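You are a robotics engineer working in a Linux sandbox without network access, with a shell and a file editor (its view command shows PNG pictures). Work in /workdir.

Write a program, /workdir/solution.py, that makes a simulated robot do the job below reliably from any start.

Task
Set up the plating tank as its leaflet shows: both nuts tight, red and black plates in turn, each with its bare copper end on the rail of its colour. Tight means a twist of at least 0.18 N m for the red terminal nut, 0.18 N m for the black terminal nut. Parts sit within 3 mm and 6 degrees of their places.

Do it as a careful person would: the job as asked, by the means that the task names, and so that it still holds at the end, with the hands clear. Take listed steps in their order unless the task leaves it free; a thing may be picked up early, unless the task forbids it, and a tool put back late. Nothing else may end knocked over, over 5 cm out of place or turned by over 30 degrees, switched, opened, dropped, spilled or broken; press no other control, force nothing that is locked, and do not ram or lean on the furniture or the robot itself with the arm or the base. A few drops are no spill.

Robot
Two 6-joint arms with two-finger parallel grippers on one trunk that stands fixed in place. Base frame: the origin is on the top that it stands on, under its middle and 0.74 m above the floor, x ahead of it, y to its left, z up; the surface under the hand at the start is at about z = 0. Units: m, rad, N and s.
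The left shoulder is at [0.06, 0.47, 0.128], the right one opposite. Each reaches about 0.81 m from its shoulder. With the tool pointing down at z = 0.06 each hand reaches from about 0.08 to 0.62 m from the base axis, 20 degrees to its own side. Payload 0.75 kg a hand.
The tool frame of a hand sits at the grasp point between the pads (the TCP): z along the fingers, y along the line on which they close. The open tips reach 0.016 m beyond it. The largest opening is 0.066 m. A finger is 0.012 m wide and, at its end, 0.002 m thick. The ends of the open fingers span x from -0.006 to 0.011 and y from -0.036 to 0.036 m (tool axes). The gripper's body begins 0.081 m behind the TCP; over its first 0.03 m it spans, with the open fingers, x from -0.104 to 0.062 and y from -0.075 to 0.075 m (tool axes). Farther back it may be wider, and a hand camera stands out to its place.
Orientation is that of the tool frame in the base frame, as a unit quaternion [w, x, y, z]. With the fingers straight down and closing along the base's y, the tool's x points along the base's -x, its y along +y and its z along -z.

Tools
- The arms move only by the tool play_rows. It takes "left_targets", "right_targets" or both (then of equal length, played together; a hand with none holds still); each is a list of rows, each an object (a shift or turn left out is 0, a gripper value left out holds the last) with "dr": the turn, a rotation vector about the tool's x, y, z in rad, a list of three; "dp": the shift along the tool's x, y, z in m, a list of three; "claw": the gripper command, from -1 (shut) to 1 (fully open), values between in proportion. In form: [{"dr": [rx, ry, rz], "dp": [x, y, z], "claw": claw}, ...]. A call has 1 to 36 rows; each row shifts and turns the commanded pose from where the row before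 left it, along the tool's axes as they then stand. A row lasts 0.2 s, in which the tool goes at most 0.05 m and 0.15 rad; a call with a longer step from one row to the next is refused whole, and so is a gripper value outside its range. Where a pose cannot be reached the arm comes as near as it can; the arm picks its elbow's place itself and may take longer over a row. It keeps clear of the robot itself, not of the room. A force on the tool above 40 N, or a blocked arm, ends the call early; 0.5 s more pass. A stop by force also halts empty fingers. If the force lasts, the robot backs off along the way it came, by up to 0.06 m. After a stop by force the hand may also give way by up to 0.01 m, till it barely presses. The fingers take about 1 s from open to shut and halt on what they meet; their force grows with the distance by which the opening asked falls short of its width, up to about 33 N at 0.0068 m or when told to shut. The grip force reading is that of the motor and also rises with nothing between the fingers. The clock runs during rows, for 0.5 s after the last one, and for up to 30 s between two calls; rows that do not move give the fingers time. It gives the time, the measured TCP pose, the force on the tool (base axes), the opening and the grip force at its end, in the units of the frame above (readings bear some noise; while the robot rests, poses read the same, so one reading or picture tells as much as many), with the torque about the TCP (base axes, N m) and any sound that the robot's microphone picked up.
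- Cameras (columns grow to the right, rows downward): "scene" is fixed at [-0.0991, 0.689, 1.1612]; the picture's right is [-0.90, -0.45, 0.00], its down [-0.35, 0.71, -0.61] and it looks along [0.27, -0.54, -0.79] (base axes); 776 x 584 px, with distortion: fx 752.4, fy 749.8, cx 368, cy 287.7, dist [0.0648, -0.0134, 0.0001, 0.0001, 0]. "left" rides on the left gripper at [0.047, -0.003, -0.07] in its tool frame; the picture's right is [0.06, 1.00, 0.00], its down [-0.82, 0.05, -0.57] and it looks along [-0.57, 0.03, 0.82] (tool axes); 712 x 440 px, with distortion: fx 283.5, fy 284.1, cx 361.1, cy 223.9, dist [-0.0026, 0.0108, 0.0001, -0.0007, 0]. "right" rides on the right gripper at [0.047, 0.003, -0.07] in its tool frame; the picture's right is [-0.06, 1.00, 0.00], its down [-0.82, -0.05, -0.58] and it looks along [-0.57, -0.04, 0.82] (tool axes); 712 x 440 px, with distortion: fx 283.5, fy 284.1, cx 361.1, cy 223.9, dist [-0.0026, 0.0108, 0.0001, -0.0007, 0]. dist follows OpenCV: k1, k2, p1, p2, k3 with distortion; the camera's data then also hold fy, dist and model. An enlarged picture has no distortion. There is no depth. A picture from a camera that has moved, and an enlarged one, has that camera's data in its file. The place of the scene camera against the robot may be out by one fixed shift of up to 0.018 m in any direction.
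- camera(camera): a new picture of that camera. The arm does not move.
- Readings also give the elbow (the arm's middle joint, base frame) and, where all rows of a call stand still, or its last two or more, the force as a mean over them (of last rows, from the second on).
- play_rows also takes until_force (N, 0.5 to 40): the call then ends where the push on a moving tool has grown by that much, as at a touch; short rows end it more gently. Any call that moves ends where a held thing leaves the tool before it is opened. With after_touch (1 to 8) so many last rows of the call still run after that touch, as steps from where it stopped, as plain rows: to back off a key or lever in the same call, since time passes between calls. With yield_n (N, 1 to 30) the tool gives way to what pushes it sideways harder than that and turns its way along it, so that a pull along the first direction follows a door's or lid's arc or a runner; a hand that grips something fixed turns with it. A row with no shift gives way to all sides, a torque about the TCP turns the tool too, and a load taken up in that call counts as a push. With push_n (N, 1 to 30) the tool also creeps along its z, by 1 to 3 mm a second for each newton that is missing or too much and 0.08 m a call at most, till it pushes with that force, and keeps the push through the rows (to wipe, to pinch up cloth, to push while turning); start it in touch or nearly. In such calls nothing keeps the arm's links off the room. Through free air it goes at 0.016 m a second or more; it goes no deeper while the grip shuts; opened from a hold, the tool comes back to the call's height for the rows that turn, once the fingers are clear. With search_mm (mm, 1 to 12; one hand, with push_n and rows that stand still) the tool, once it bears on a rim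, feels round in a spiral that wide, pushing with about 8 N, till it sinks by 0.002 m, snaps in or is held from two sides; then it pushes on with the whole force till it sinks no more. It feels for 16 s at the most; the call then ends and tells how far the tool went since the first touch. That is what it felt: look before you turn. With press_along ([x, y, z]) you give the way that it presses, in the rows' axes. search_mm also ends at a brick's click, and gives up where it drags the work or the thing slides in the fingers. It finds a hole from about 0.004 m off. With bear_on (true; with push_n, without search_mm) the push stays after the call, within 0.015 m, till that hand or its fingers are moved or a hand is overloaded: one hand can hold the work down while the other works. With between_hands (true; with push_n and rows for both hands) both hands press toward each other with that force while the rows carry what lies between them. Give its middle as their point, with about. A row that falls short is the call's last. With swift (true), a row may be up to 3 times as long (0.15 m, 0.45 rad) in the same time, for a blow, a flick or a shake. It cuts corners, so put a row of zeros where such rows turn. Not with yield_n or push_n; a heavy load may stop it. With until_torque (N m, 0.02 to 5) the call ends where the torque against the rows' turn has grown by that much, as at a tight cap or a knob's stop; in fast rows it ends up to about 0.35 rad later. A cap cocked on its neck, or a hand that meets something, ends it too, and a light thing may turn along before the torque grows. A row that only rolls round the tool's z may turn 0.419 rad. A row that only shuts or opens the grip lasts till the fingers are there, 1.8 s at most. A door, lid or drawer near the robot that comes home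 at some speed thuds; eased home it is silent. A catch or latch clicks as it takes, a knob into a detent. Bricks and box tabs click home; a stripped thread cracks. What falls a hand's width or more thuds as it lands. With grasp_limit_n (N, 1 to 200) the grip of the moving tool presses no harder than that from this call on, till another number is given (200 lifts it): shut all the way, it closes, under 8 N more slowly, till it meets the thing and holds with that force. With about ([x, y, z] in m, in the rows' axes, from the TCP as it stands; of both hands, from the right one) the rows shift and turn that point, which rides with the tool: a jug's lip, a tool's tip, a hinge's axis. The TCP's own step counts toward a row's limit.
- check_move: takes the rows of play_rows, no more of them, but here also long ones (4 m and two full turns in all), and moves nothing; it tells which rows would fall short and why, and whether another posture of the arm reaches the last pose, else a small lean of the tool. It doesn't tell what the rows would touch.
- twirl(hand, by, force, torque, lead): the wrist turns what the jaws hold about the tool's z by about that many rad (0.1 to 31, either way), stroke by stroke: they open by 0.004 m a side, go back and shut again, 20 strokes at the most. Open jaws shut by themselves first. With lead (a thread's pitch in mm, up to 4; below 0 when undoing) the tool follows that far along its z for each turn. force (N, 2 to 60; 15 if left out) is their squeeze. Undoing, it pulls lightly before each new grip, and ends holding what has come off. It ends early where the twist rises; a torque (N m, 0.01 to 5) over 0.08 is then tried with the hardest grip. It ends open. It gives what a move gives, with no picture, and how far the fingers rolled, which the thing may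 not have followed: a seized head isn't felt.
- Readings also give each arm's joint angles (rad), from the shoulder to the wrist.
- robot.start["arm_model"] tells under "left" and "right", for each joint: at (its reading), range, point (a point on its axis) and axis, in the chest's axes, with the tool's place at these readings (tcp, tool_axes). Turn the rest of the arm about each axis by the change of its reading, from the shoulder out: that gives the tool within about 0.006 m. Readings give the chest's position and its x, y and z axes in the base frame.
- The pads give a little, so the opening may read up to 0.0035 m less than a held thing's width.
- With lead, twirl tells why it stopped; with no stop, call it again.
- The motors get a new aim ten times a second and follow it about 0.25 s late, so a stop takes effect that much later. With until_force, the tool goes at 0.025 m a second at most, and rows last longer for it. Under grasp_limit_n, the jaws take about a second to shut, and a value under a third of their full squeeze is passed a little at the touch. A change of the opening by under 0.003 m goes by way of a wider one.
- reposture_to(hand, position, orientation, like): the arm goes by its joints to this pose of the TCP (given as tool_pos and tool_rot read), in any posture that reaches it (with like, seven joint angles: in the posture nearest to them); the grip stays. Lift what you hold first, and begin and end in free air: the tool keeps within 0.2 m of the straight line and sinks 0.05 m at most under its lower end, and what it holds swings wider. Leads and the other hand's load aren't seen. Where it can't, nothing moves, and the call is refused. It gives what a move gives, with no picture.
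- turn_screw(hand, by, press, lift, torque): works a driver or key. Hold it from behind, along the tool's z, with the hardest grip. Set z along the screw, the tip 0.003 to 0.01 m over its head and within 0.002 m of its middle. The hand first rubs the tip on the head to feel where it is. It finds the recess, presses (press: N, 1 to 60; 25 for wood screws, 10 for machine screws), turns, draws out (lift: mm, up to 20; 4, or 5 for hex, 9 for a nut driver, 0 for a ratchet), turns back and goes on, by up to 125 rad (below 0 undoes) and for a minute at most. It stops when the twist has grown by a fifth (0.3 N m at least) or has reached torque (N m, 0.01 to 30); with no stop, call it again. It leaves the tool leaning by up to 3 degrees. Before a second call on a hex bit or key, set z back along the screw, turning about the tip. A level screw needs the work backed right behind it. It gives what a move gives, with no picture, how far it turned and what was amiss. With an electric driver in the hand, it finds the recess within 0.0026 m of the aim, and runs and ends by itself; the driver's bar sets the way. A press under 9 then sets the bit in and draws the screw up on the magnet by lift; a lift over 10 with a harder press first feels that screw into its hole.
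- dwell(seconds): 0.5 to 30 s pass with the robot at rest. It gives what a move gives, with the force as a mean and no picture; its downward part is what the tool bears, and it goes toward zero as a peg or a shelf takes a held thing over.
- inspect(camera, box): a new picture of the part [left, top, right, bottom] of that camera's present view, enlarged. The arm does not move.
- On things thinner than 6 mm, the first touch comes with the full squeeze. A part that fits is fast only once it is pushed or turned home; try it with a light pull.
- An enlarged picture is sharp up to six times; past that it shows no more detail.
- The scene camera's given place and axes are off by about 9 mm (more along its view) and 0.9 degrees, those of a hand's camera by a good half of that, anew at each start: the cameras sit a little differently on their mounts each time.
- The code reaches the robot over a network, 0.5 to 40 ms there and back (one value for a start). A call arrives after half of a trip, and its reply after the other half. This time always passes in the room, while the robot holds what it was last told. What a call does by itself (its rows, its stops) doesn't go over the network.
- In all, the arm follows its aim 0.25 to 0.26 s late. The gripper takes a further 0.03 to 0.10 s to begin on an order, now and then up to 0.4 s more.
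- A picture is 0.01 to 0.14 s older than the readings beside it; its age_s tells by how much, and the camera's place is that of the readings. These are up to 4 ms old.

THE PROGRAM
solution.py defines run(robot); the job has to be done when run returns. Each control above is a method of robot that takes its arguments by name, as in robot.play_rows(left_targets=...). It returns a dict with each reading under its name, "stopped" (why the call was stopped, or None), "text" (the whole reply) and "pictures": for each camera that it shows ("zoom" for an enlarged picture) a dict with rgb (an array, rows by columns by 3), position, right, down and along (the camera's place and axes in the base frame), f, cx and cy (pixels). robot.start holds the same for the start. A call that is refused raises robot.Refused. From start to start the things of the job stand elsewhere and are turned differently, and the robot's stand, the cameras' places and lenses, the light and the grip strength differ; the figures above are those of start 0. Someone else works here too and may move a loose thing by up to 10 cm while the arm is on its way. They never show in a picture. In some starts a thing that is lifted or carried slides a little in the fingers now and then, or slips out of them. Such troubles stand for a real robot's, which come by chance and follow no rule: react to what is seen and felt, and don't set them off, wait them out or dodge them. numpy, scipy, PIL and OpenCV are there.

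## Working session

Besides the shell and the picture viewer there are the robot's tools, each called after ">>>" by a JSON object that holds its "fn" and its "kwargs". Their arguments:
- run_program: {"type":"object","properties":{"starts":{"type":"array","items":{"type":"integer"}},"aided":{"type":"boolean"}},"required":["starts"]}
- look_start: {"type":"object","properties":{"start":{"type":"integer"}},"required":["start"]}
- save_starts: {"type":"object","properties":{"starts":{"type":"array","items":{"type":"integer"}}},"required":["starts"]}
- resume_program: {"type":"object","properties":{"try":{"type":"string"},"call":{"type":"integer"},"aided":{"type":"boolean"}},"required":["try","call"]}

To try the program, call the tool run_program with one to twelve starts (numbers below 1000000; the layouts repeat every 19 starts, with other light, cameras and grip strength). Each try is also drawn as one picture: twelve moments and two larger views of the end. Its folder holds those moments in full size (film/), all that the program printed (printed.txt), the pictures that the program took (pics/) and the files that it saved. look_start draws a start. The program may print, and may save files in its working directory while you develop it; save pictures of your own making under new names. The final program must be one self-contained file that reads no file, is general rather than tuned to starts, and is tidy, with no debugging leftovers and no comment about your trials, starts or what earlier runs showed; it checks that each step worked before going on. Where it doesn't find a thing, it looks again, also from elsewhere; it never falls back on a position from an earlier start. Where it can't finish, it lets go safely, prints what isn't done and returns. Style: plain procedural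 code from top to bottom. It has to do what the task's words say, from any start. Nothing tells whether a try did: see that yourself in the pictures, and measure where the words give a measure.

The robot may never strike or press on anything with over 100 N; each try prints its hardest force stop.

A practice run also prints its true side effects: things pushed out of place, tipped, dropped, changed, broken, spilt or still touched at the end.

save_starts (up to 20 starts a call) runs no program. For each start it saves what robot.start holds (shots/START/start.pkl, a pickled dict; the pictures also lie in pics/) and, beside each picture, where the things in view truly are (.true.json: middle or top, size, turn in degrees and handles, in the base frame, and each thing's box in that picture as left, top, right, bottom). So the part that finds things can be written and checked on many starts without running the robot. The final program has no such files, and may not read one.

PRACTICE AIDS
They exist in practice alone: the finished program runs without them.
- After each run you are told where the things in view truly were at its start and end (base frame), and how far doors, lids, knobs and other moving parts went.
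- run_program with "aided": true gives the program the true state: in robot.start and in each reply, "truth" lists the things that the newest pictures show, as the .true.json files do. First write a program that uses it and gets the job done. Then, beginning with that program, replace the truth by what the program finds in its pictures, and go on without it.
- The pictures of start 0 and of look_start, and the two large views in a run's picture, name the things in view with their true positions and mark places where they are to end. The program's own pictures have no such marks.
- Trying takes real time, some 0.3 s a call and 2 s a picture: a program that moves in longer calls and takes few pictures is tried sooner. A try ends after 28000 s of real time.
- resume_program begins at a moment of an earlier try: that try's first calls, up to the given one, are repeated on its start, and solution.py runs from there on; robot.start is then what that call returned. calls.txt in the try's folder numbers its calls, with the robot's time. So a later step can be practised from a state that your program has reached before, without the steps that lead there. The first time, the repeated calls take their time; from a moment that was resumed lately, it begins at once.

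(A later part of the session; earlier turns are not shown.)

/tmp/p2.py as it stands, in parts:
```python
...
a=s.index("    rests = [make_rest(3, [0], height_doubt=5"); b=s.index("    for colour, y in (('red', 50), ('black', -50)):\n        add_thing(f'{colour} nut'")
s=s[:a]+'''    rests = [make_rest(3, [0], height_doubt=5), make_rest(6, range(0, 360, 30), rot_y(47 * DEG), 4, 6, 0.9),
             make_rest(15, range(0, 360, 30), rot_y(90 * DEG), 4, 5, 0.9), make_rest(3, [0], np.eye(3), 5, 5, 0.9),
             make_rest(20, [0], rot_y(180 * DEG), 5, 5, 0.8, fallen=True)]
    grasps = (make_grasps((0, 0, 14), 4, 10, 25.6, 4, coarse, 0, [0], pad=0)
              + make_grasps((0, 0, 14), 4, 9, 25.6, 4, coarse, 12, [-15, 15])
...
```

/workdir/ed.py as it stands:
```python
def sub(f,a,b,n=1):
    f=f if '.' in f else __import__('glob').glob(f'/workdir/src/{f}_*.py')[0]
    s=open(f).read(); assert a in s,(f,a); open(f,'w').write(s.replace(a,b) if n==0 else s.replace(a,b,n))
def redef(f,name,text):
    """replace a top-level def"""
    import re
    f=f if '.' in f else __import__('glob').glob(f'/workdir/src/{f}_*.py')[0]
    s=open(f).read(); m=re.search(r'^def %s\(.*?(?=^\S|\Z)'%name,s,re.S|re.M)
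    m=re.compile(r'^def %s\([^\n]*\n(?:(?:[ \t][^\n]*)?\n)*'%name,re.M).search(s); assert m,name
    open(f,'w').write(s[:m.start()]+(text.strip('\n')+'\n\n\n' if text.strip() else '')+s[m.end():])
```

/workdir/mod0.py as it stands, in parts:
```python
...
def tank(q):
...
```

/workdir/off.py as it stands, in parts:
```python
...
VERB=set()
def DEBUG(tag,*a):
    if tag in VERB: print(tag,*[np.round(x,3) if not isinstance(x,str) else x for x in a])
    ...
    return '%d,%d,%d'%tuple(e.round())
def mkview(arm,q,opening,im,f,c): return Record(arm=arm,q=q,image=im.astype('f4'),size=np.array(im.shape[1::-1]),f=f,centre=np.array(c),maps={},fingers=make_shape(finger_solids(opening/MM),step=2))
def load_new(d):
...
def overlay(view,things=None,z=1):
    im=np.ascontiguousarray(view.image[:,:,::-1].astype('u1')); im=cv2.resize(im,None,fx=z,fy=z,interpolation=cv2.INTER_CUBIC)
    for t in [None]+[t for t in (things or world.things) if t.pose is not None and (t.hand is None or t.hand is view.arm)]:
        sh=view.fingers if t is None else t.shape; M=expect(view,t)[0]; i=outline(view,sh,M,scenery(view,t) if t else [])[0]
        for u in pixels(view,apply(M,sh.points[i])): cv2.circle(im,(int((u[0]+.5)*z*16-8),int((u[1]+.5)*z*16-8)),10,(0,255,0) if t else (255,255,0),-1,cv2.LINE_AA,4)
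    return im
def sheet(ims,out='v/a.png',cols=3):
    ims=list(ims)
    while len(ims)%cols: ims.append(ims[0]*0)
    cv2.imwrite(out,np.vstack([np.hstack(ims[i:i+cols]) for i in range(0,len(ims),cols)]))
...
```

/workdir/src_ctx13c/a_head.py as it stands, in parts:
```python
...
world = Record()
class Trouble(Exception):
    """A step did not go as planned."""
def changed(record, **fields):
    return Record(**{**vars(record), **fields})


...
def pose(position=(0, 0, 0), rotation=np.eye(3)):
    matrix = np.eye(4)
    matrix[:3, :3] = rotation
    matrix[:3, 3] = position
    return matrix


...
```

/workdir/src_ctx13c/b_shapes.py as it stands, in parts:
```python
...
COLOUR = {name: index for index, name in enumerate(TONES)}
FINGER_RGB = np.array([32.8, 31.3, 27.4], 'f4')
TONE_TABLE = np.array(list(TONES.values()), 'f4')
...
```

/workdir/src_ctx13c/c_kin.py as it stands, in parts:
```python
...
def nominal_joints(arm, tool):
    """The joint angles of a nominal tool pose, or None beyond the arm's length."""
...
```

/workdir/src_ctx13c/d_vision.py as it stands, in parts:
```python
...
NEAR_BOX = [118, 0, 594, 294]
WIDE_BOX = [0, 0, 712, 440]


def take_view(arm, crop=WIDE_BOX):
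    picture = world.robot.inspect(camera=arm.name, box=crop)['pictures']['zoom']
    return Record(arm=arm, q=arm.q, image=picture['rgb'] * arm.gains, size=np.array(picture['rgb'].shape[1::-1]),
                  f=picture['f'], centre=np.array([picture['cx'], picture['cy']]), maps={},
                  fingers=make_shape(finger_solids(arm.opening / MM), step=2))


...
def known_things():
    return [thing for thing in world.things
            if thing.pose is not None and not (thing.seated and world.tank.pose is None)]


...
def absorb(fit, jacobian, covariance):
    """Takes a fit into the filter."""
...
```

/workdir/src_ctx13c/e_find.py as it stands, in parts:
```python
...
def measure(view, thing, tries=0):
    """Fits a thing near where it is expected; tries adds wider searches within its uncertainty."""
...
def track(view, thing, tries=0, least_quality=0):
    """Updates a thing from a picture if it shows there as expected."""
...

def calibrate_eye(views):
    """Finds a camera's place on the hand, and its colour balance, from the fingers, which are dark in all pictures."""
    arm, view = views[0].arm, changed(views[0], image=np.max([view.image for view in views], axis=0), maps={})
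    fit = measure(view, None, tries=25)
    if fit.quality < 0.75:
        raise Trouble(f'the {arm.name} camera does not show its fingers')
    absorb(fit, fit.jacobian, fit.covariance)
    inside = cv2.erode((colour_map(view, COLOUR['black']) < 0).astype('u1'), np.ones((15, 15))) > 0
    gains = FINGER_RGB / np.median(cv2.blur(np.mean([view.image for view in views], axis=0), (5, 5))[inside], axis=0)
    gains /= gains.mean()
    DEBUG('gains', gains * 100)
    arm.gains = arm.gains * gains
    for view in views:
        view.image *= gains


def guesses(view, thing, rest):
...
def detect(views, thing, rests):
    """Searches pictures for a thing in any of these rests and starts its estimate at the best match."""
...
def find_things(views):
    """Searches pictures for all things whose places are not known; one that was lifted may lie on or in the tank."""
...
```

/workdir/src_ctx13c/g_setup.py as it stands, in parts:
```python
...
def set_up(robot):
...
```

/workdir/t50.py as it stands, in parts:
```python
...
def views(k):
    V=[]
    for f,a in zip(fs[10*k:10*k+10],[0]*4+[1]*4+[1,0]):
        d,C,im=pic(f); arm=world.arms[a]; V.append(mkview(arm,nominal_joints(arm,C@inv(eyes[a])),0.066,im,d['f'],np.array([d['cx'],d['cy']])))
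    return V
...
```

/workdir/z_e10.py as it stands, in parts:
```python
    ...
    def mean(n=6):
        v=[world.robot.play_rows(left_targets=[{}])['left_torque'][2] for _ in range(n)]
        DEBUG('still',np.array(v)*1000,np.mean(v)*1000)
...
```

```bash
cd /workdir; cat src/k_steps.py src/m_job.py; cat runs/048_start256/printed.txt; echo; cat runs/048_start261/printed.txt
```

```text
# ---------------------------------------------------------------- picking and putting

def pinch_frame(grasp):
    return pose(grasp.pinch, grasp.tool[:3, :3])


def play_in_pads(thing, grasp, shift_mm, turn_deg, squared=0.1):
    """The covariance of a held thing that may slide and swivel between the pads, and hardly move across them."""
    frame, spin = adjoint(pinch_frame(grasp)), 1 if thing.kind == 'sparger' else squared
    return frame @ spread(shift_mm * np.array([1, squared, 1]), turn_deg * np.array([squared, 1, spin])) @ frame.T


def take_hold(thing, arm, grasp):
    """Notes a thing as held: the pads have centred and squared it."""
    meant = inv(grasp.tool) @ pinch_frame(grasp)
    free = [1, 0, 1, 0, 1, thing.kind == 'sparger']
    off = between(meant, inv(tool_pose(arm)) @ thing.pose @ pinch_frame(grasp)) * free
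    set_pose(thing, meant @ twist(off) @ inv(pinch_frame(grasp)), play_in_pads(thing, grasp, 1.5, 2, 0.3), hand=arm)
    arm.held, arm.grasp = thing, grasp


def better(fit, best):
    """Whether a fit under a looser prior is so much better that the thing must have moved."""
    if best.surprise > 16:
        return merit(fit) > 0.9 * merit(best)
    return merit(fit) > 1.2 * merit(best) and fit.support > 1.1 * best.support and fit.quality > best.quality + 0.08


def sight_thing(view, thing, doubts, least_quality):
    """Updates a thing from a picture, with the least of these added doubts that lets it fit well.

    Just where it is expected, a smaller share of its outline is proof enough. False if it should show and does not.
    """
    covariance, best = world.covariance, None
    for level, doubt in enumerate(doubts):
        world.covariance = covariance.copy()
        loosen(thing, doubt)
        fit = measure(view, thing, tries=3 * level)
        DEBUG("sight", thing.name, level, fit.quality, fit.seen, fit.support, fit.surprise, (getattr(fit, 'delta', np.zeros(6))*1000).round(1), (np.sqrt(np.diag(fit.covariance))*1000).round())
        if best is None or (better(fit, best) and fit.quality > least_quality):
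            best, loosened = fit, world.covariance
        good = best.quality > (0.65 if thing is world.tank else 0.8) and best.surprise < 16
        if good or fit.shown < thing.least_seen / 3:
            break
    found = (best.quality > 0.7 * least_quality and best.seen > thing.least_seen / 3 and merit(best) > 0
             and not misled(view, thing, best))
    world.covariance = loosened if found else covariance
    if found:
        absorb(best, best.jacobian, best.covariance)
    return found or best.shown < thing.least_seen * (1 if thing is world.tank else 0.5)


def sight_still(view, thing, touched=False):
    """Updates a thing that should be lying still; it is lost if the picture does not show it near its place."""
    doubts, turning = [], {'nut': 4, 'tank': 0.5}.get(thing.kind, 1)
    for shift, turn, tipping in ((0.2, 0.15, 0.02), (2, 1, 0.25), (5, 3, 0.25)):
        scale = np.array([1, 1, 1 if touched else tipping])
        doubts.append(upright_doubt(thing.pose, shift * scale, turn * turning * scale[[2, 2, 0]]))
    if not sight_thing(view, thing, doubts, 0.45):
        thing.pose = None
        raise Trouble(f'the {thing.name} is not where it was')


def note_lost(arm):
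    arm.held.pose = arm.held.hand = None
    arm.held = None


def sight_held(view, arm):
    """Updates the held thing, which may have slid in the fingers or out of them."""
    thing, grasp = arm.held, arm.grasp
    if arm.opening < 2 * MM:
        note_lost(arm)
        raise Trouble(f'the {thing.name} has slipped out of the fingers')
    # What hangs under its pinch slides rather than swivels.
    swivel = 1 if thing.kind in ('sparger', 'rail') or not grasp.final else min(0.2 + 0.1 * thing.failures, 1)
    doubts = [play_in_pads(thing, grasp, shift, turn * swivel, squared)
              for shift, turn, squared in ((0.4, 0.6, 0.2), (2, 4, 0.4), (5, 12, 0.3))]
    if not sight_thing(view, thing, doubts, 0.45):
        raise Trouble(f'the {thing.name} does not show in the fingers as it should')
    slid = between(pinch_frame(grasp), grasp.tool @ thing.pose @ pinch_frame(grasp))
    DEBUG('slid', slid * 1000)
    if norm(slid[:3]) > 5 * MM or norm(slid[3:5]) > 8 * DEG:
        arm.grasp = changed(grasp, tool=inv(thing.pose), final=grasp.final and thing.kind != 'nut')
        raise Trouble(f'the {thing.name} has slid in the fingers')


def over_top(thing, there, tool):
    """How far over a tool pose the fingertips are clear of a thing's top."""
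    tips = apply(tool, [(-0.006, 0, 0.016), (0.011, 0, 0.016)])
    return apply(there, thing.shape.corners)[:, 2].max() - tips[:, 2].min() + 0.005


def close_on(thing, arm, grasp):
    """Brings the open fingers round a thing, looking at it on the way down, and shuts them on it."""
    grip(arm, grasp.opening)
    tool = world_pose(thing) @ grasp.tool
    clear = over_top(thing, world_pose(thing), tool)
    travel(arm, column(arm, tool, max(headroom(arm, tool), clear + 0.06))[-1])
    sight_still(take_view(arm), thing)
    for height in (clear + 0.03, clear):
        descend(arm, world_pose(thing) @ grasp.tool, height, 1.5 * MM)
        sight_still(take_view(arm), thing)
    settle(arm, raised(world_pose(thing) @ grasp.tool, clear), 1 * MM)
    if lower(arm, world_pose(thing) @ grasp.tool, clear) > 3 * MM:
        raise Trouble(f'the fingers were held up over the {thing.name}')
    shut(thing, arm, grasp)


def shut(thing, arm, grasp):
    """Shuts the fingers, which must stop at the thing's width."""
    grip(arm, 0)
    DEBUG('gripped', thing.name, arm.opening * 1000, grasp.width * 1000, between(world_pose(thing) @ grasp.tool, tool_pose(arm)) * 1000, DEV.last[arm.name + '_finger_force'])
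    if not -3.5 * MM < arm.opening - grasp.width < 1.5 * MM:
        raise Trouble(f'the fingers did not close on the {thing.name}')


def pick(thing, arm, grasp):
    """Takes a thing up clear of everything and looks at how it sits in the fingers."""
    close_on(thing, arm, grasp)
    thing.pose = thing.origin = world_pose(thing)
    thing.arrived = thing.seated
    if thing.kind == 'plate' and thing.origin[2, 3] < RIM - 5 * MM and tilt_of(thing.origin) < 10 * DEG:
        world.slots.append(thing.origin)
    take_hold(thing, arm, grasp)
    rise(arm, thing.lift)
    rise(arm, headroom(arm, tool_pose(arm)))
    sight_held(take_view(arm), arm)


def target_of(thing, move):
    return (world.tank.pose @ thing.place if move.spot is None else move.spot) @ move.turn


def tool_for(thing, move):
    return pose(move.nudge) @ target_of(thing, move) @ inv(thing.pose)


def check_aim(move):
    """Looks at the held thing and at what it is to go into."""
    view = take_view(move.arm)
    sight_held(view, move.arm)
    if move.spot is None:
        sight_still(view, world.tank)


def line_up(thing, move, height):
    """Brings the held thing to a height over its target, till a picture shows it in line."""
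    for _ in range(4):
        descend(move.arm, tool_for(thing, move), height, 0.6 * MM)
        check_aim(move)
        DEBUG('line_up', thing.name, height * 1000, astray(move.arm, raised(tool_for(thing, move), height)) * 1000)
        if astray(move.arm, raised(tool_for(thing, move), height)) < 0.9 * MM:
            return


def bring(thing, move, carry):
    """Carries the held thing to its target and lowers it till it stands; tells how far over the target that is."""
    arm = move.arm
    entry = thing.entry - move.drop if move.spot is None or thing.kind in STANDS else 4 * MM
    if carry:
        tool, thing.arrived = tool_for(thing, move), move.spot is None
        travel(arm, column(arm, tool, max(headroom(arm, tool), entry + 0.04))[-1])
        check_aim(move)
        if headroom(arm, tool) > entry + 0.06 or thing.kind == 'nut':
            descend(arm, tool_for(thing, move), entry + 0.025, 2 * MM)
            check_aim(move)
    height = entry + 6 * MM
    line_up(thing, move, height)
    if thing.pause and entry > thing.pause:
        left = lower(arm, raised(tool_for(thing, move), thing.pause), height - thing.pause)
        if left > 3 * MM:
            return left + thing.pause
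        height = thing.pause
        line_up(thing, move, height)
    past = 8 * MM if move.spot is not None else 0 if move.drop else thing.past
    return lower(arm, raised(tool_for(thing, move), -past), height + past) - past


def put(thing, move):
    """Lowers the held thing into its target; where it jams, it is lifted and tried again a little to one side."""
    exact, jams = move.spot is None and thing.kind in ('sparger', 'nut'), 0
    for count in range(5):
        move.nudge = rot_z(2.2 * jams) @ [1.2 * MM * (jams > 1), 0, 0]
        left = bring(thing, move, carry=count == 0)
        aside = norm((world_pose(thing) - pose(move.nudge) @ target_of(thing, move))[:2, 3])
        DEBUG('left', thing.name, left * 1000, between(target_of(thing, move), world_pose(thing)) * 1000)
        if left > (2.5 + 0.4 * count if exact else 5) * MM:
            jams += 1
        elif not exact or aside < (1.3 + 0.25 * count) * MM:
            return
        rise(move.arm, max(thing.entry + 12 * MM - left, 8 * MM))
    raise Trouble(f'the {thing.name} does not go in')


def note_put(thing, move):
    """Notes the held thing as standing where it has been put, and sunk to its seat."""
    move.arm.held = None
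    if move.spot is None:
        there, aside = inv(world.tank.pose) @ world_pose(thing), 3 if thing.kind == 'sparger' else 1
        set_pose(thing, raised(there, (thing.place - there)[2, 3]), spread([aside, aside, 1], 1.5), seated=True)
    else:
        set_pose(thing, move.spot, spread(3, 4))


def let_go(thing, arm, grasp):
    """Opens the fingers, takes them up and looks at where the thing has come to rest."""
    grip(arm, grasp.opening)
    rise(arm, max(over_top(thing, world_pose(thing), tool_pose(arm)), 0) + 0.03)
    view = take_view(arm)
    rise(arm, headroom(arm, tool_pose(arm)))
    if thing.seated:
        sight_still(view, world.tank)
    sight_still(view, thing, touched=True)


# ---------------------------------------------------------------- the job

# The leaflet's steps: the things whose names end so.
STEPS = ['sparger', 'rail', 'nut', 'red plate', 'black plate', 'heater', 'probe', 'thermometer']
# How far (mm) a part may be seen off its place; those that studs and holes locate can only be far off, or not at all.
ALLOWED = {'sparger': 2, 'plate': 2.6, 'rail': 3.5, 'probe': 3.5, 'nut': 4}


def check_place(thing):
    """Notes a thing as set up if it is seen at its place."""
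    places = [raised(thing.place, -THREAD * (thing.kind == 'nut')) @ turn for turn in thing.turns]
    place = min(places, key=lambda place: norm(between(place, thing.pose)[3:]))
    off = between(place, thing.pose)
    shift = norm(off[:3] + np.cross(off[3:], thing.shape.corners.mean(0))) / MM
    turn = norm(off[3:5] if thing.round else off[4:] if thing.kind == 'rail' else off[3:]) / DEG
    DEBUG('placed', thing.name, shift, turn, between(thing.place, thing.pose) * 1000)
    # A sparger that is not level has an end on one of the ribs in the tank's floor.
    perched = thing.kind == 'sparger' and tilt_of(thing.pose) > (1 + 0.15 * thing.failures) * DEG
    if shift > min(ALLOWED[thing.kind] + 0.4 * thing.failures, max(ALLOWED[thing.kind], 3)) or turn > 5 or perched:
        raise Trouble(f'the {thing.name} is {shift:.1f} mm and {turn:.0f} degrees off its place')
    thing.done, thing.pose = True, thing.pose if thing.kind in ('sparger', 'plate') else place
    world.tank.model = tank_shape([part for part in world.things if part.done])


def advance(thing):
    """Takes a thing one move nearer to its place."""
    CHECKPOINT(thing.name)
    move = plan(thing)
    DEBUG('plan', thing.name, move.arm.name, move.grasp.lean, move.grasp.yaw, move.cost, 'direct' if move.spot is None else move.spot[:3, 3] * 1000)
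    screwing = thing.kind == 'nut' and move.spot is None
    if screwing:
        move.turn = sweep(thing, move.arm, move.grasp, 0)[0]
    if on_stud(thing):
        centre_on_stud(thing, nut_height(thing), move.turn)
        close_on(thing, move.arm, move.grasp)
    else:
        if not thing.hand:
            pick(thing, move.arm, move.grasp)
        put(thing, move)
        note_put(thing, move)
        thing.idle, thing.turned = [], 0
    if screwing:
        CHECKPOINT(thing.name + ' on stud')
        tighten(thing, move.arm, move.grasp)
    let_go(thing, move.arm, move.grasp)
    if move.spot is None:
        check_place(thing)


def back_off():
    """Takes both hands up out of the work; fingers that grip something standing open a little first."""
    for arm in world.arms:
        if arm.held and arm.opening < 2 * MM:
            note_lost(arm)
        if headroom(arm, tool_pose(arm)) > 0.01:
            if not arm.held and arm.opening > 2 * MM:
                grip(arm, arm.opening + 6 * MM)
            rise(arm, headroom(arm, tool_pose(arm)))


def attempt(action, *arguments):
    """Does something; after a trouble it says so and backs off. Tells whether all went well."""
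    for count, step in enumerate([lambda: action(*arguments)] + [back_off] * 3):
        try:
            step()
            return count == 0
        except Trouble as trouble:
            print(f'Trouble: {trouble}.')
            DEBUG('TROUBLE', str(trouble))
    return False


def next_of(things):
    """Of a step's things, the one in hand, or else the easiest to take."""
    def hardness(thing):
        choices = holds(thing, world_pose(thing), thing.lift, thing.grasps)
        return min(choices[0][0] if choices else 99, 99) // 4 + thing.failures - 20 * world_pose(thing)[2, 3]

    return next((thing for thing in things if thing.hand), None) or min(things, key=hardness)


def do_step(things):
    """Sets up the things of one step, with a look round whenever one is missing; tells whether that worked."""
    doubtful = False
    for _ in range(12 + 2 * len(things)):
        waiting = [thing for thing in things if not thing.done]
        if not waiting or sum(thing.failures for thing in waiting) > 9:
            break
        if doubtful or any(thing.pose is None for thing in waiting + [world.tank]):
            attempt(survey)
        found = [thing for thing in waiting if thing.pose is not None and world.tank.pose is not None]
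        if not found:
            print(f'The {"tank" if world.tank.pose is None else waiting[0].name} is not to be seen.')
            waiting[0].failures += 2
            continue
        if found[0].kind == 'plate' and not any(thing.hand or thing.seated for thing in found):
            share_places(waiting)
        thing = next_of(found)
        failed = not attempt(advance, thing)
        thing.failures += failed
        if failed and thing.hand and thing.failures % 3 == 0:
            empty_hand(thing.hand)
        doubtful = failed and thing.failures > 1 and not thing.hand
        if doubtful and not thing.seated:
            thing.pose = None
    return all(thing.done for thing in things)


def put_back(arm):
    """Returns what a hand holds to where it was picked up."""
    thing = arm.held
    move = Record(arm=arm, grasp=arm.grasp, turn=np.eye(4), drop=0, spot=thing.origin)
    put(thing, move)
    note_put(thing, move)
    let_go(thing, arm, move.grasp)


def set_down(arm):
    """Lowers what a hand holds by feel onto the roomiest spot of the table, and lets go of it."""
    room = room_on_table(obstacles())[::4, ::4].ravel()
    tools = [(pose(cell + UP * 0.015, pointing(yaw * DEG)), gap)
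             for cell, gap in zip(CELLS[::4, ::4].reshape(-1, 3), room) for yaw in (0, 90, 180, 270) if gap > 0.02]
    if not tools:
        raise Trouble(f'there is no room to set the {arm.held.name} down')
    tool = min(tools, key=lambda entry: strain(arm, entry[0], CRUISE) - min(entry[1], 0.08) / 0.01)[0]
    travel(arm, column(arm, tool, CRUISE)[-1])
    lower(arm, tool, tool_pose(arm)[2, 3] - tool[2, 3])
    grip(arm, arm.opening + 15 * MM)
    note_lost(arm)
    rise(arm, headroom(arm, tool_pose(arm)))


def empty_hand(arm):
    for way in (put_back, set_down):
        if arm.held:
            attempt(way, arm)


def run(robot):
    set_up(robot)
    parts = [thing for thing in world.things if thing.grasps]
    for step in STEPS:
        if not do_step([thing for thing in parts if thing.name.rstrip(' 1234').endswith(step)]):
            break
    for arm in world.arms:
        empty_hand(arm)
        attempt(park, arm)
    undone = [thing.name for thing in parts if not thing.done]
    print('Not done: ' + ', '.join(undone) + '.' if undone else 'The tank is set up.')
Trouble: the tank is not where it was.
Trouble: the red plate 2 has slid in the fingers.
Trouble: the red plate 2 has slid in the fingers.
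Trouble: the red plate 2 has slid in the fingers.
Trouble: the red plate 2 has slid in the fingers.
Trouble: the red plate 4 is not where it was.
Trouble: the red plate 4 is not where it was.
The red plate 4 is not to be seen.
The red plate 4 is not to be seen.
The red plate 4 is not to be seen.
Trouble: the red plate 4 is not where it was.
The red plate 4 is not to be seen.
Not done: red plate 4, black plate 1, black plate 2, black plate 3, heater, probe, thermometer.

Trouble: no arm can bring the black nut to its place.
Trouble: no arm can bring the black nut to its place.
Trouble: the red plate 3 has slid in the fingers.
Trouble: the red plate 3 has slid in the fingers.
Trouble: the red plate 3 has slid in the fingers.
Trouble: the red plate 3 does not go in.
Trouble: no arm can bring the red plate 3 to its place.
Trouble: no arm can bring the red plate 3 to its place.
Trouble: no arm can bring the red plate 3 to its place.
Trouble: no arm can bring the red plate 3 to its place.
Trouble: no arm can bring the red plate 3 to its place.
Trouble: no arm can bring the red plate 3 to its place.
Trouble: no arm can bring the red plate 3 to its place.
Not done: red plate 3, black plate 1, black plate 2, black plate 3, heater, probe, thermometer.
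```

```bash
cd /workdir; cp -r src src_ctx14_before; cat > e21.py <<'E'
from ed import *
sub('d','''def take_view(arm, crop=WIDE_BOX):
    picture = world.robot.inspect(camera=arm.name, box=crop)['pictures']['zoom']
    return Record(arm=arm, q=arm.q, image=picture['rgb'] * arm.gains, size=np.array(picture['rgb'].shape[1::-1]),
                  f=picture['f'], centre=np.array([picture['cx'], picture['cy']]), maps={},
''','''def balanced(rgb, gains):
    """A picture with its light scaled channel by channel; a channel that is burnt out is at least as bright as any."""
    image = np.maximum((rgb + SRGB_FOOT) * gains - SRGB_FOOT, 0)
    return np.where(rgb > 248, image.max(2, keepdims=True), image).astype('f4')


def take_view(arm, crop=WIDE_BOX):
    picture = world.robot.inspect(camera=arm.name, box=crop)['pictures']['zoom']
    rgb = picture['rgb'].astype('f4')
    return Record(arm=arm, q=arm.q, rgb=rgb, image=balanced(rgb, arm.gains), size=np.array(rgb.shape[1::-1]),
                  f=picture['f'], centre=np.array([picture['cx'], picture['cy']]), maps={},
''')
sub('d','''WIDE_BOX = [0, 0, 712, 440]
''','''WIDE_BOX = [0, 0, 712, 440]
# Pixel values grow in proportion to a power of the light once this is added to them.
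SRGB_FOOT = 14
''')
redef('e','calibrate_eye','''
def calibrate_eye(views):
    """Finds a camera's colour balance and its place on the hand from the fingers, which are dark in all pictures."""
    arm, smooth = views[0].arm, np.array([cv2.blur(view.rgb, (5, 5)) for view in views])
    level = smooth.max(0).sum(2)
    gains = (FINGER_RGB + SRGB_FOOT) / (smooth.mean(0)[level <= np.percentile(level, 10)].mean(0) + SRGB_FOOT)
    arm.gains = gains / np.clip(gains.mean(), 0.9, 1.08)
    DEBUG('gains', arm.gains * 100)
    for view in views:
        view.image = balanced(view.rgb, arm.gains)
    fit = measure(changed(views[0], image=np.max([view.image for view in views], axis=0), maps={}), None, tries=25)
    DEBUG('eye', fit.quality, fit.surprise)
    if fit.quality < 0.75:
        raise Trouble(f'the {arm.name} camera does not show its fingers')
    absorb(fit, fit.jacobian, fit.covariance)
''')
sub('b',"FINGER_RGB = np.array([32.8, 31.3, 27.4], 'f4')","FINGER_RGB = np.array([30.8, 29.5, 25.6], 'f4')")
sub('off.py',"return Record(arm=arm,q=q,image=im.astype('f4'),","return Record(arm=arm,q=q,rgb=im.astype('f4'),image=im.astype('f4'),")
E
python e21.py
cat > t67.py <<'E'
from off import *
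import json,off
def picviews(run,start,first=0,count=99):
    z=sorted(glob.glob(run+'/pics/*_zoom.png'),key=lambda p:int(p.split('/')[-1].split('_')[0]))[first:first+count]
    V=[]
    for p in z:
        j=json.load(open(p[:-3]+'json')); axes=np.array([j['right'],j['down'],j['along']]).T
        arm=world.arms[int(j['position'][1]<0)]
        q=nominal_joints(arm,pose(j['position'],cv2.Rodrigues(cv2.Rodrigues(axes)[0])[0])@inv(arm.eye))
        V.append(mkview(arm,q,0.066,cv2.imread(p)[:,:,::-1],j['f'],(j['cx'],j['cy'])))
    return V
if __name__=='__main__':
  VERB.update(['gains','eye','found'])
  ims=[]
  for s in (257,263):
    set_up(Record(start=pickle.load(open(f'shots/{s}/start.pkl','rb'))))
    V=picviews(f'runs/048_start{s}',s,0,9 if s==257 else 4)
    calibrate_eye(V[:4])
    if s==257: V[4].image=balanced(V[4].rgb,V[4].arm.gains); calibrate_eye(V[5:])
    print(detect(V,world.tank,world.tank.rests))
    if world.tank.pose is not None:
        for v in V: track(v,world.tank,4,.65)
    find_things(V)
    print([t.name for t in world.things if t.pose is None])
    ims+=[overlay(v,known_things()) for v in V[-4:-1]]
  sheet(ims,cols=3)
E
export OMP_NUM_THREADS=1 OPENBLAS_NUM_THREADS=1; time python t67.py
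```

```text
gains [107.627  98.349  94.024]
eye 1.0 5.265
gains [167.845 139.484 126.958]
eye 1.0 2.526
found tank 0.885 0.988 1.975
True
found red plate 1 0.899 1.0 0.349
found red plate 2 0.859 0.929 0.221
found red plate 3 0.811 0.86 0.29
found red plate 4 0.739 0.809 0.275
found black plate 1 0.889 0.929 0.271
found black plate 2 0.844 0.963 0.299
found black plate 3 0.749 0.865 0.263
found sparger 0.75 0.913 1.424
found red rail 0.786 0.868 0.591
found black rail 0.927 0.969 0.682
found heater 0.965 1.0 0.078
found probe 0.868 1.0 0.063
found thermometer 0.942 1.0 0.066
found leaflet 0.814 1.0 0.481
found red nut 0.902 0.964 0.081
found black nut 0.829 1.0 0.083
[]
gains [ 73.107 101.03  125.863]
eye 1.0 5.21
False
found sparger 0.659 0.87 1.366
found red rail 0.742 0.827 0.585
found black rail 0.716 0.795 0.56
found heater 0.974 1.0 0.073
found probe 0.907 1.0 0.06
found thermometer 0.836 1.0 0.056
found red nut 0.925 1.0 0.083
found black nut 0.74 0.96 0.08
['tank', 'red plate 1', 'red plate 2', 'red plate 3', 'red plate 4', 'black plate 1', 'black plate 2', 'black plate 3', 'leaflet']
real	0m17.286s
user	0m16.958s
sys	0m0.284s
```

View /workdir/v/a.png

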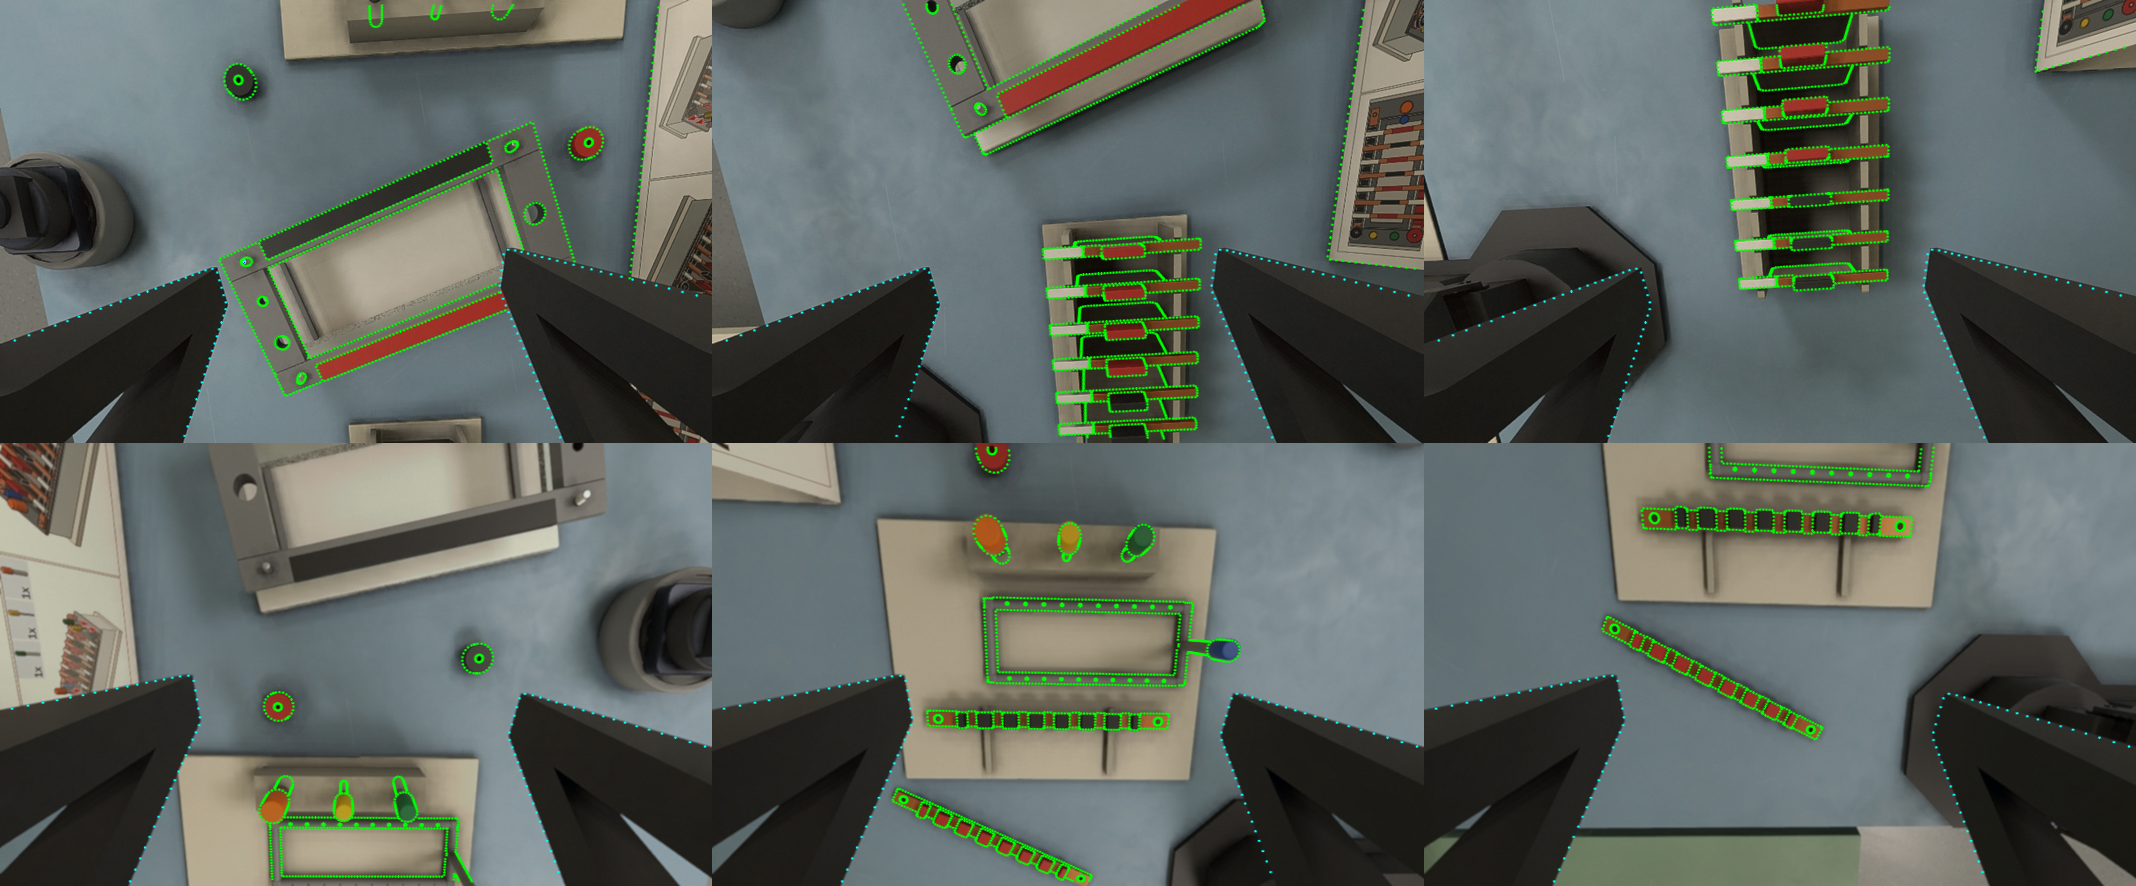

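```bash
cd /workdir; cat > t68.py <<'E'
import cv2,numpy as np,glob,sys,json
run=sys.argv[1]; a,b=int(sys.argv[2]),int(sys.argv[3]); cols=int(sys.argv[4]); sc=float(sys.argv[5])
z=sorted(glob.glob(run+'/pics/*_zoom.png'),key=lambda p:int(p.split('/')[-1].split('_')[0]))
print(len(z)); ims=[]
for i in range(a,min(b,len(z))):
    im=cv2.resize(cv2.imread(z[i])[:440],None,fx=sc,fy=sc,interpolation=cv2.INTER_AREA); p=json.load(open(z[i][:-3]+'json'))['position']
    cv2.putText(im,'%d %d,%d,%d'%(i,*np.array(p)*1000),(3,14),0,.5,(0,255,255),1); ims.append(im)
while len(ims)%cols: ims.append(ims[0]*0)
cv2.imwrite(sys.argv[6] if len(sys.argv)>6 else 'v/a.png',np.vstack([np.hstack(ims[i:i+cols]) for i in range(0,len(ims),cols)]))
E
python - <<'E'
import glob,json
for s in (261,256):
    z=sorted(glob.glob(f'/workdir/runs/048_start{s}/pics/*_zoom.json'),key=lambda p:int(p.split('/')[-1].split('_')[0]))
    print(s,len(z)); print(' | '.join('%d:%d,%d,%d'%(i,*[x*100 for x in json.load(open(p))['position']]) for i,p in enumerate(z) if 60<i<175))
E
grep -v "play_rows$\|inspect$" runs/048_start261/calls.txt | tail -20 | cut -c1-200;  echo; grep -v "play_rows$\|inspect$" runs/048_start256/calls.txt | tail -20 | cut -c1-200
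```

```text
261 218
61:34,54,43 | 62:28,-5,40 | 63:28,-22,41 | 64:30,-39,42 | 65:33,-53,41 | 66:23,-2,40 | 67:25,2,42 | 68:30,19,23 | 69:30,19,13 | 70:30,19,10 | 71:30,19,24 | 72:7,19,24 | 73:7,19,12 | 74:7,19,10 | 75:7,19,13 | 76:6,19,23 | 77:5,19,13 | 78:5,19,10 | 79:5,19,24 | 80:13,-4,24 | 81:13,-4,22 | 82:13,-4,20 | 83:13,-4,20 | 84:13,-4,20 | 85:13,-4,19 | 86:13,-4,20 | 87:13,-4,19 | 88:13,-4,20 | 89:13,-4,19 | 90:13,-4,20 | 91:13,-4,19 | 92:13,-4,19 | 93:13,-4,19 | 94:13,-4,19 | 95:13,-4,19 | 96:13,-4,19 | 97:13,-4,23 | 98:24,-28,26 | 99:23,-29,23 | 100:24,-29,20 | 101:23,-29,32 | 102:22,2,32 | 103:22,2,27 | 104:22,2,21 | 105:22,2,25 | 106:26,-25,27 | 107:26,-25,24 | 108:26,-25,22 | 109:25,-26,33 | 110:28,2,32 | 111:28,2,28 | 112:28,2,22 | 113:28,2,22 | 114:28,2,22 | 115:28,2,22 | 116:28,2,26 | 117:27,-21,27 | 118:28,-21,24 | 119:28,-21,22 | 120:27,-21,33 | 121:34,2,32 | 122:34,3,28 | 123:34,2,21 | 124:34,2,26 | 125:32,-19,25 | 126:32,-19,22 | 127:32,-19,19 | 128:31,-19,31 | 129:22,-7,33 | 130:22,-7,28 | 131:22,-7,28 | 132:22,-7,28 | 133:22,-7,28 | 134:22,-7,28 | 135:22,-8,27 | 136:22,-8,27 | 137:22,-8,31 | 138:22,-8,27 | 139:22,-8,27 | 140:22,-8,27 | 141:34,-18,30 | 142:34,-18,27 | 143:34,-18,24 | 144:34,-18,24 | 145:34,-19,24 | 146:35,-18,24 | 147:34,-18,24 | 148:27,0,41 | 149:28,16,42 | 150:31,33,43 | 151:34,50,43 | 152:28,-3,40 | 153:28,-19,41 | 154:30,-35,42 | 155:33,-49,41 | 156:23,-2,41 | 157:26,2,42 | 158:27,5,42 | 159:28,22,43 | 160:30,37,43 | 161:34,56,44 | 162:28,-8,41 | 163:28,-24,42 | 164:29,-39,43 | 165:33,-55,41 | 166:23,-2,41 | 167:23,1,42 | 168:25,2,41 | 169:26,19,42 | 170:28,36,43 | 171:31,53,43 | 172:25,-5,40 | 173:26,-21,41 | 174:27,-38,42
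256 236
61:14,6,12 | 62:14,6,10 | 63:14,6,13 | 64:23,11,23 | 65:23,11,13 | 66:23,11,10 | 67:23,11,24 | 68:29,9,25 | 69:29,9,23 | 70:29,9,21 | 71:29,9,21 | 72:29,9,20 | 73:29,9,20 | 74:29,9,20 | 75:29,9,20 | 76:29,9,20 | 77:29,9,20 | 78:29,4,43 | 79:30,23,44 | 80:32,40,45 | 81:34,54,44 | 82:29,-4,42 | 83:30,-23,43 | 84:32,-40,44 | 85:34,-54,43 | 86:28,1,40 | 87:35,10,43 | 88:30,11,27 | 89:30,11,24 | 90:30,11,21 | 91:30,11,20 | 92:30,11,20 | 93:30,11,24 | 94:24,-19,27 | 95:24,-19,24 | 96:24,-19,21 | 97:24,-19,32 | 98:36,1,31 | 99:36,1,28 | 100:36,1,22 | 101:36,1,26 | 102:20,-23,26 | 103:20,-23,23 | 104:20,-23,20 | 105:20,-23,31 | 106:28,-17,31 | 107:29,-17,31 | 108:29,-17,27 | 109:29,-17,26 | 110:29,-16,25 | 111:29,-16,26 | 112:29,-16,26 | 113:29,-16,26 | 114:29,-17,26 | 115:29,-16,26 | 116:29,-16,32 | 117:29,-16,28 | 118:29,-16,26 | 119:29,-17,26 | 120:29,-17,26 | 121:20,-23,34 | 122:20,-23,30 | 123:27,1,42 | 124:28,18,43 | 125:31,34,44 | 126:33,50,43 | 127:28,-1,41 | 128:28,-18,42 | 129:30,-35,43 | 130:33,-51,42 | 131:28,1,40 | 132:31,8,42 | 133:22,-18,27 | 134:22,-18,24 | 135:22,-18,21 | 136:22,-18,32 | 137:35,7,32 | 138:35,7,28 | 139:35,7,28 | 140:35,7,28 | 141:35,7,22 | 142:35,7,22 | 143:35,7,26 | 144:29,4,43 | 145:30,22,44 | 146:33,38,45 | 147:34,53,44 | 148:29,-5,42 | 149:30,-22,42 | 150:32,-39,43 | 151:34,-54,43 | 152:28,1,40 | 153:32,9,43 | 154:9,-4,26 | 155:27,5,44 | 156:28,22,44 | 157:31,38,44 | 158:33,54,44 | 159:27,-5,42 | 160:28,-22,43 | 161:30,-38,43 | 162:32,-54,44 | 163:28,1,40 | 164:32,9,43 | 165:11,-4,27 | 166:29,1,43 | 167:30,17,44 | 168:32,34,44 | 169:34,50,43 | 170:29,0,41 | 171:30,-17,42 | 172:32,-34,43 | 173:34,-50,42 | 174:28,1,40
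3 2.8 s reposture_to
6 8.4 s reposture_to
240 390.0 s reposture_to
661 1089.6 s reposture_to

3 2.8 s reposture_to
6 8.6 s reposture_to
609 911.6 s reposture_to
890 1285.4 s reposture_to
1079 1740.6 s reposture_to
1102 1805.5 s reposture_to
1206 2020.7 s reposture_to
1308 2359.8 s reposture_to
```

```bash
cd /workdir; python t68.py runs/048_start261 125 149 4 0.66 v/a.png; python t68.py runs/048_start256 102 123 4 0.66 v/b.png
```

```text
218
236
```

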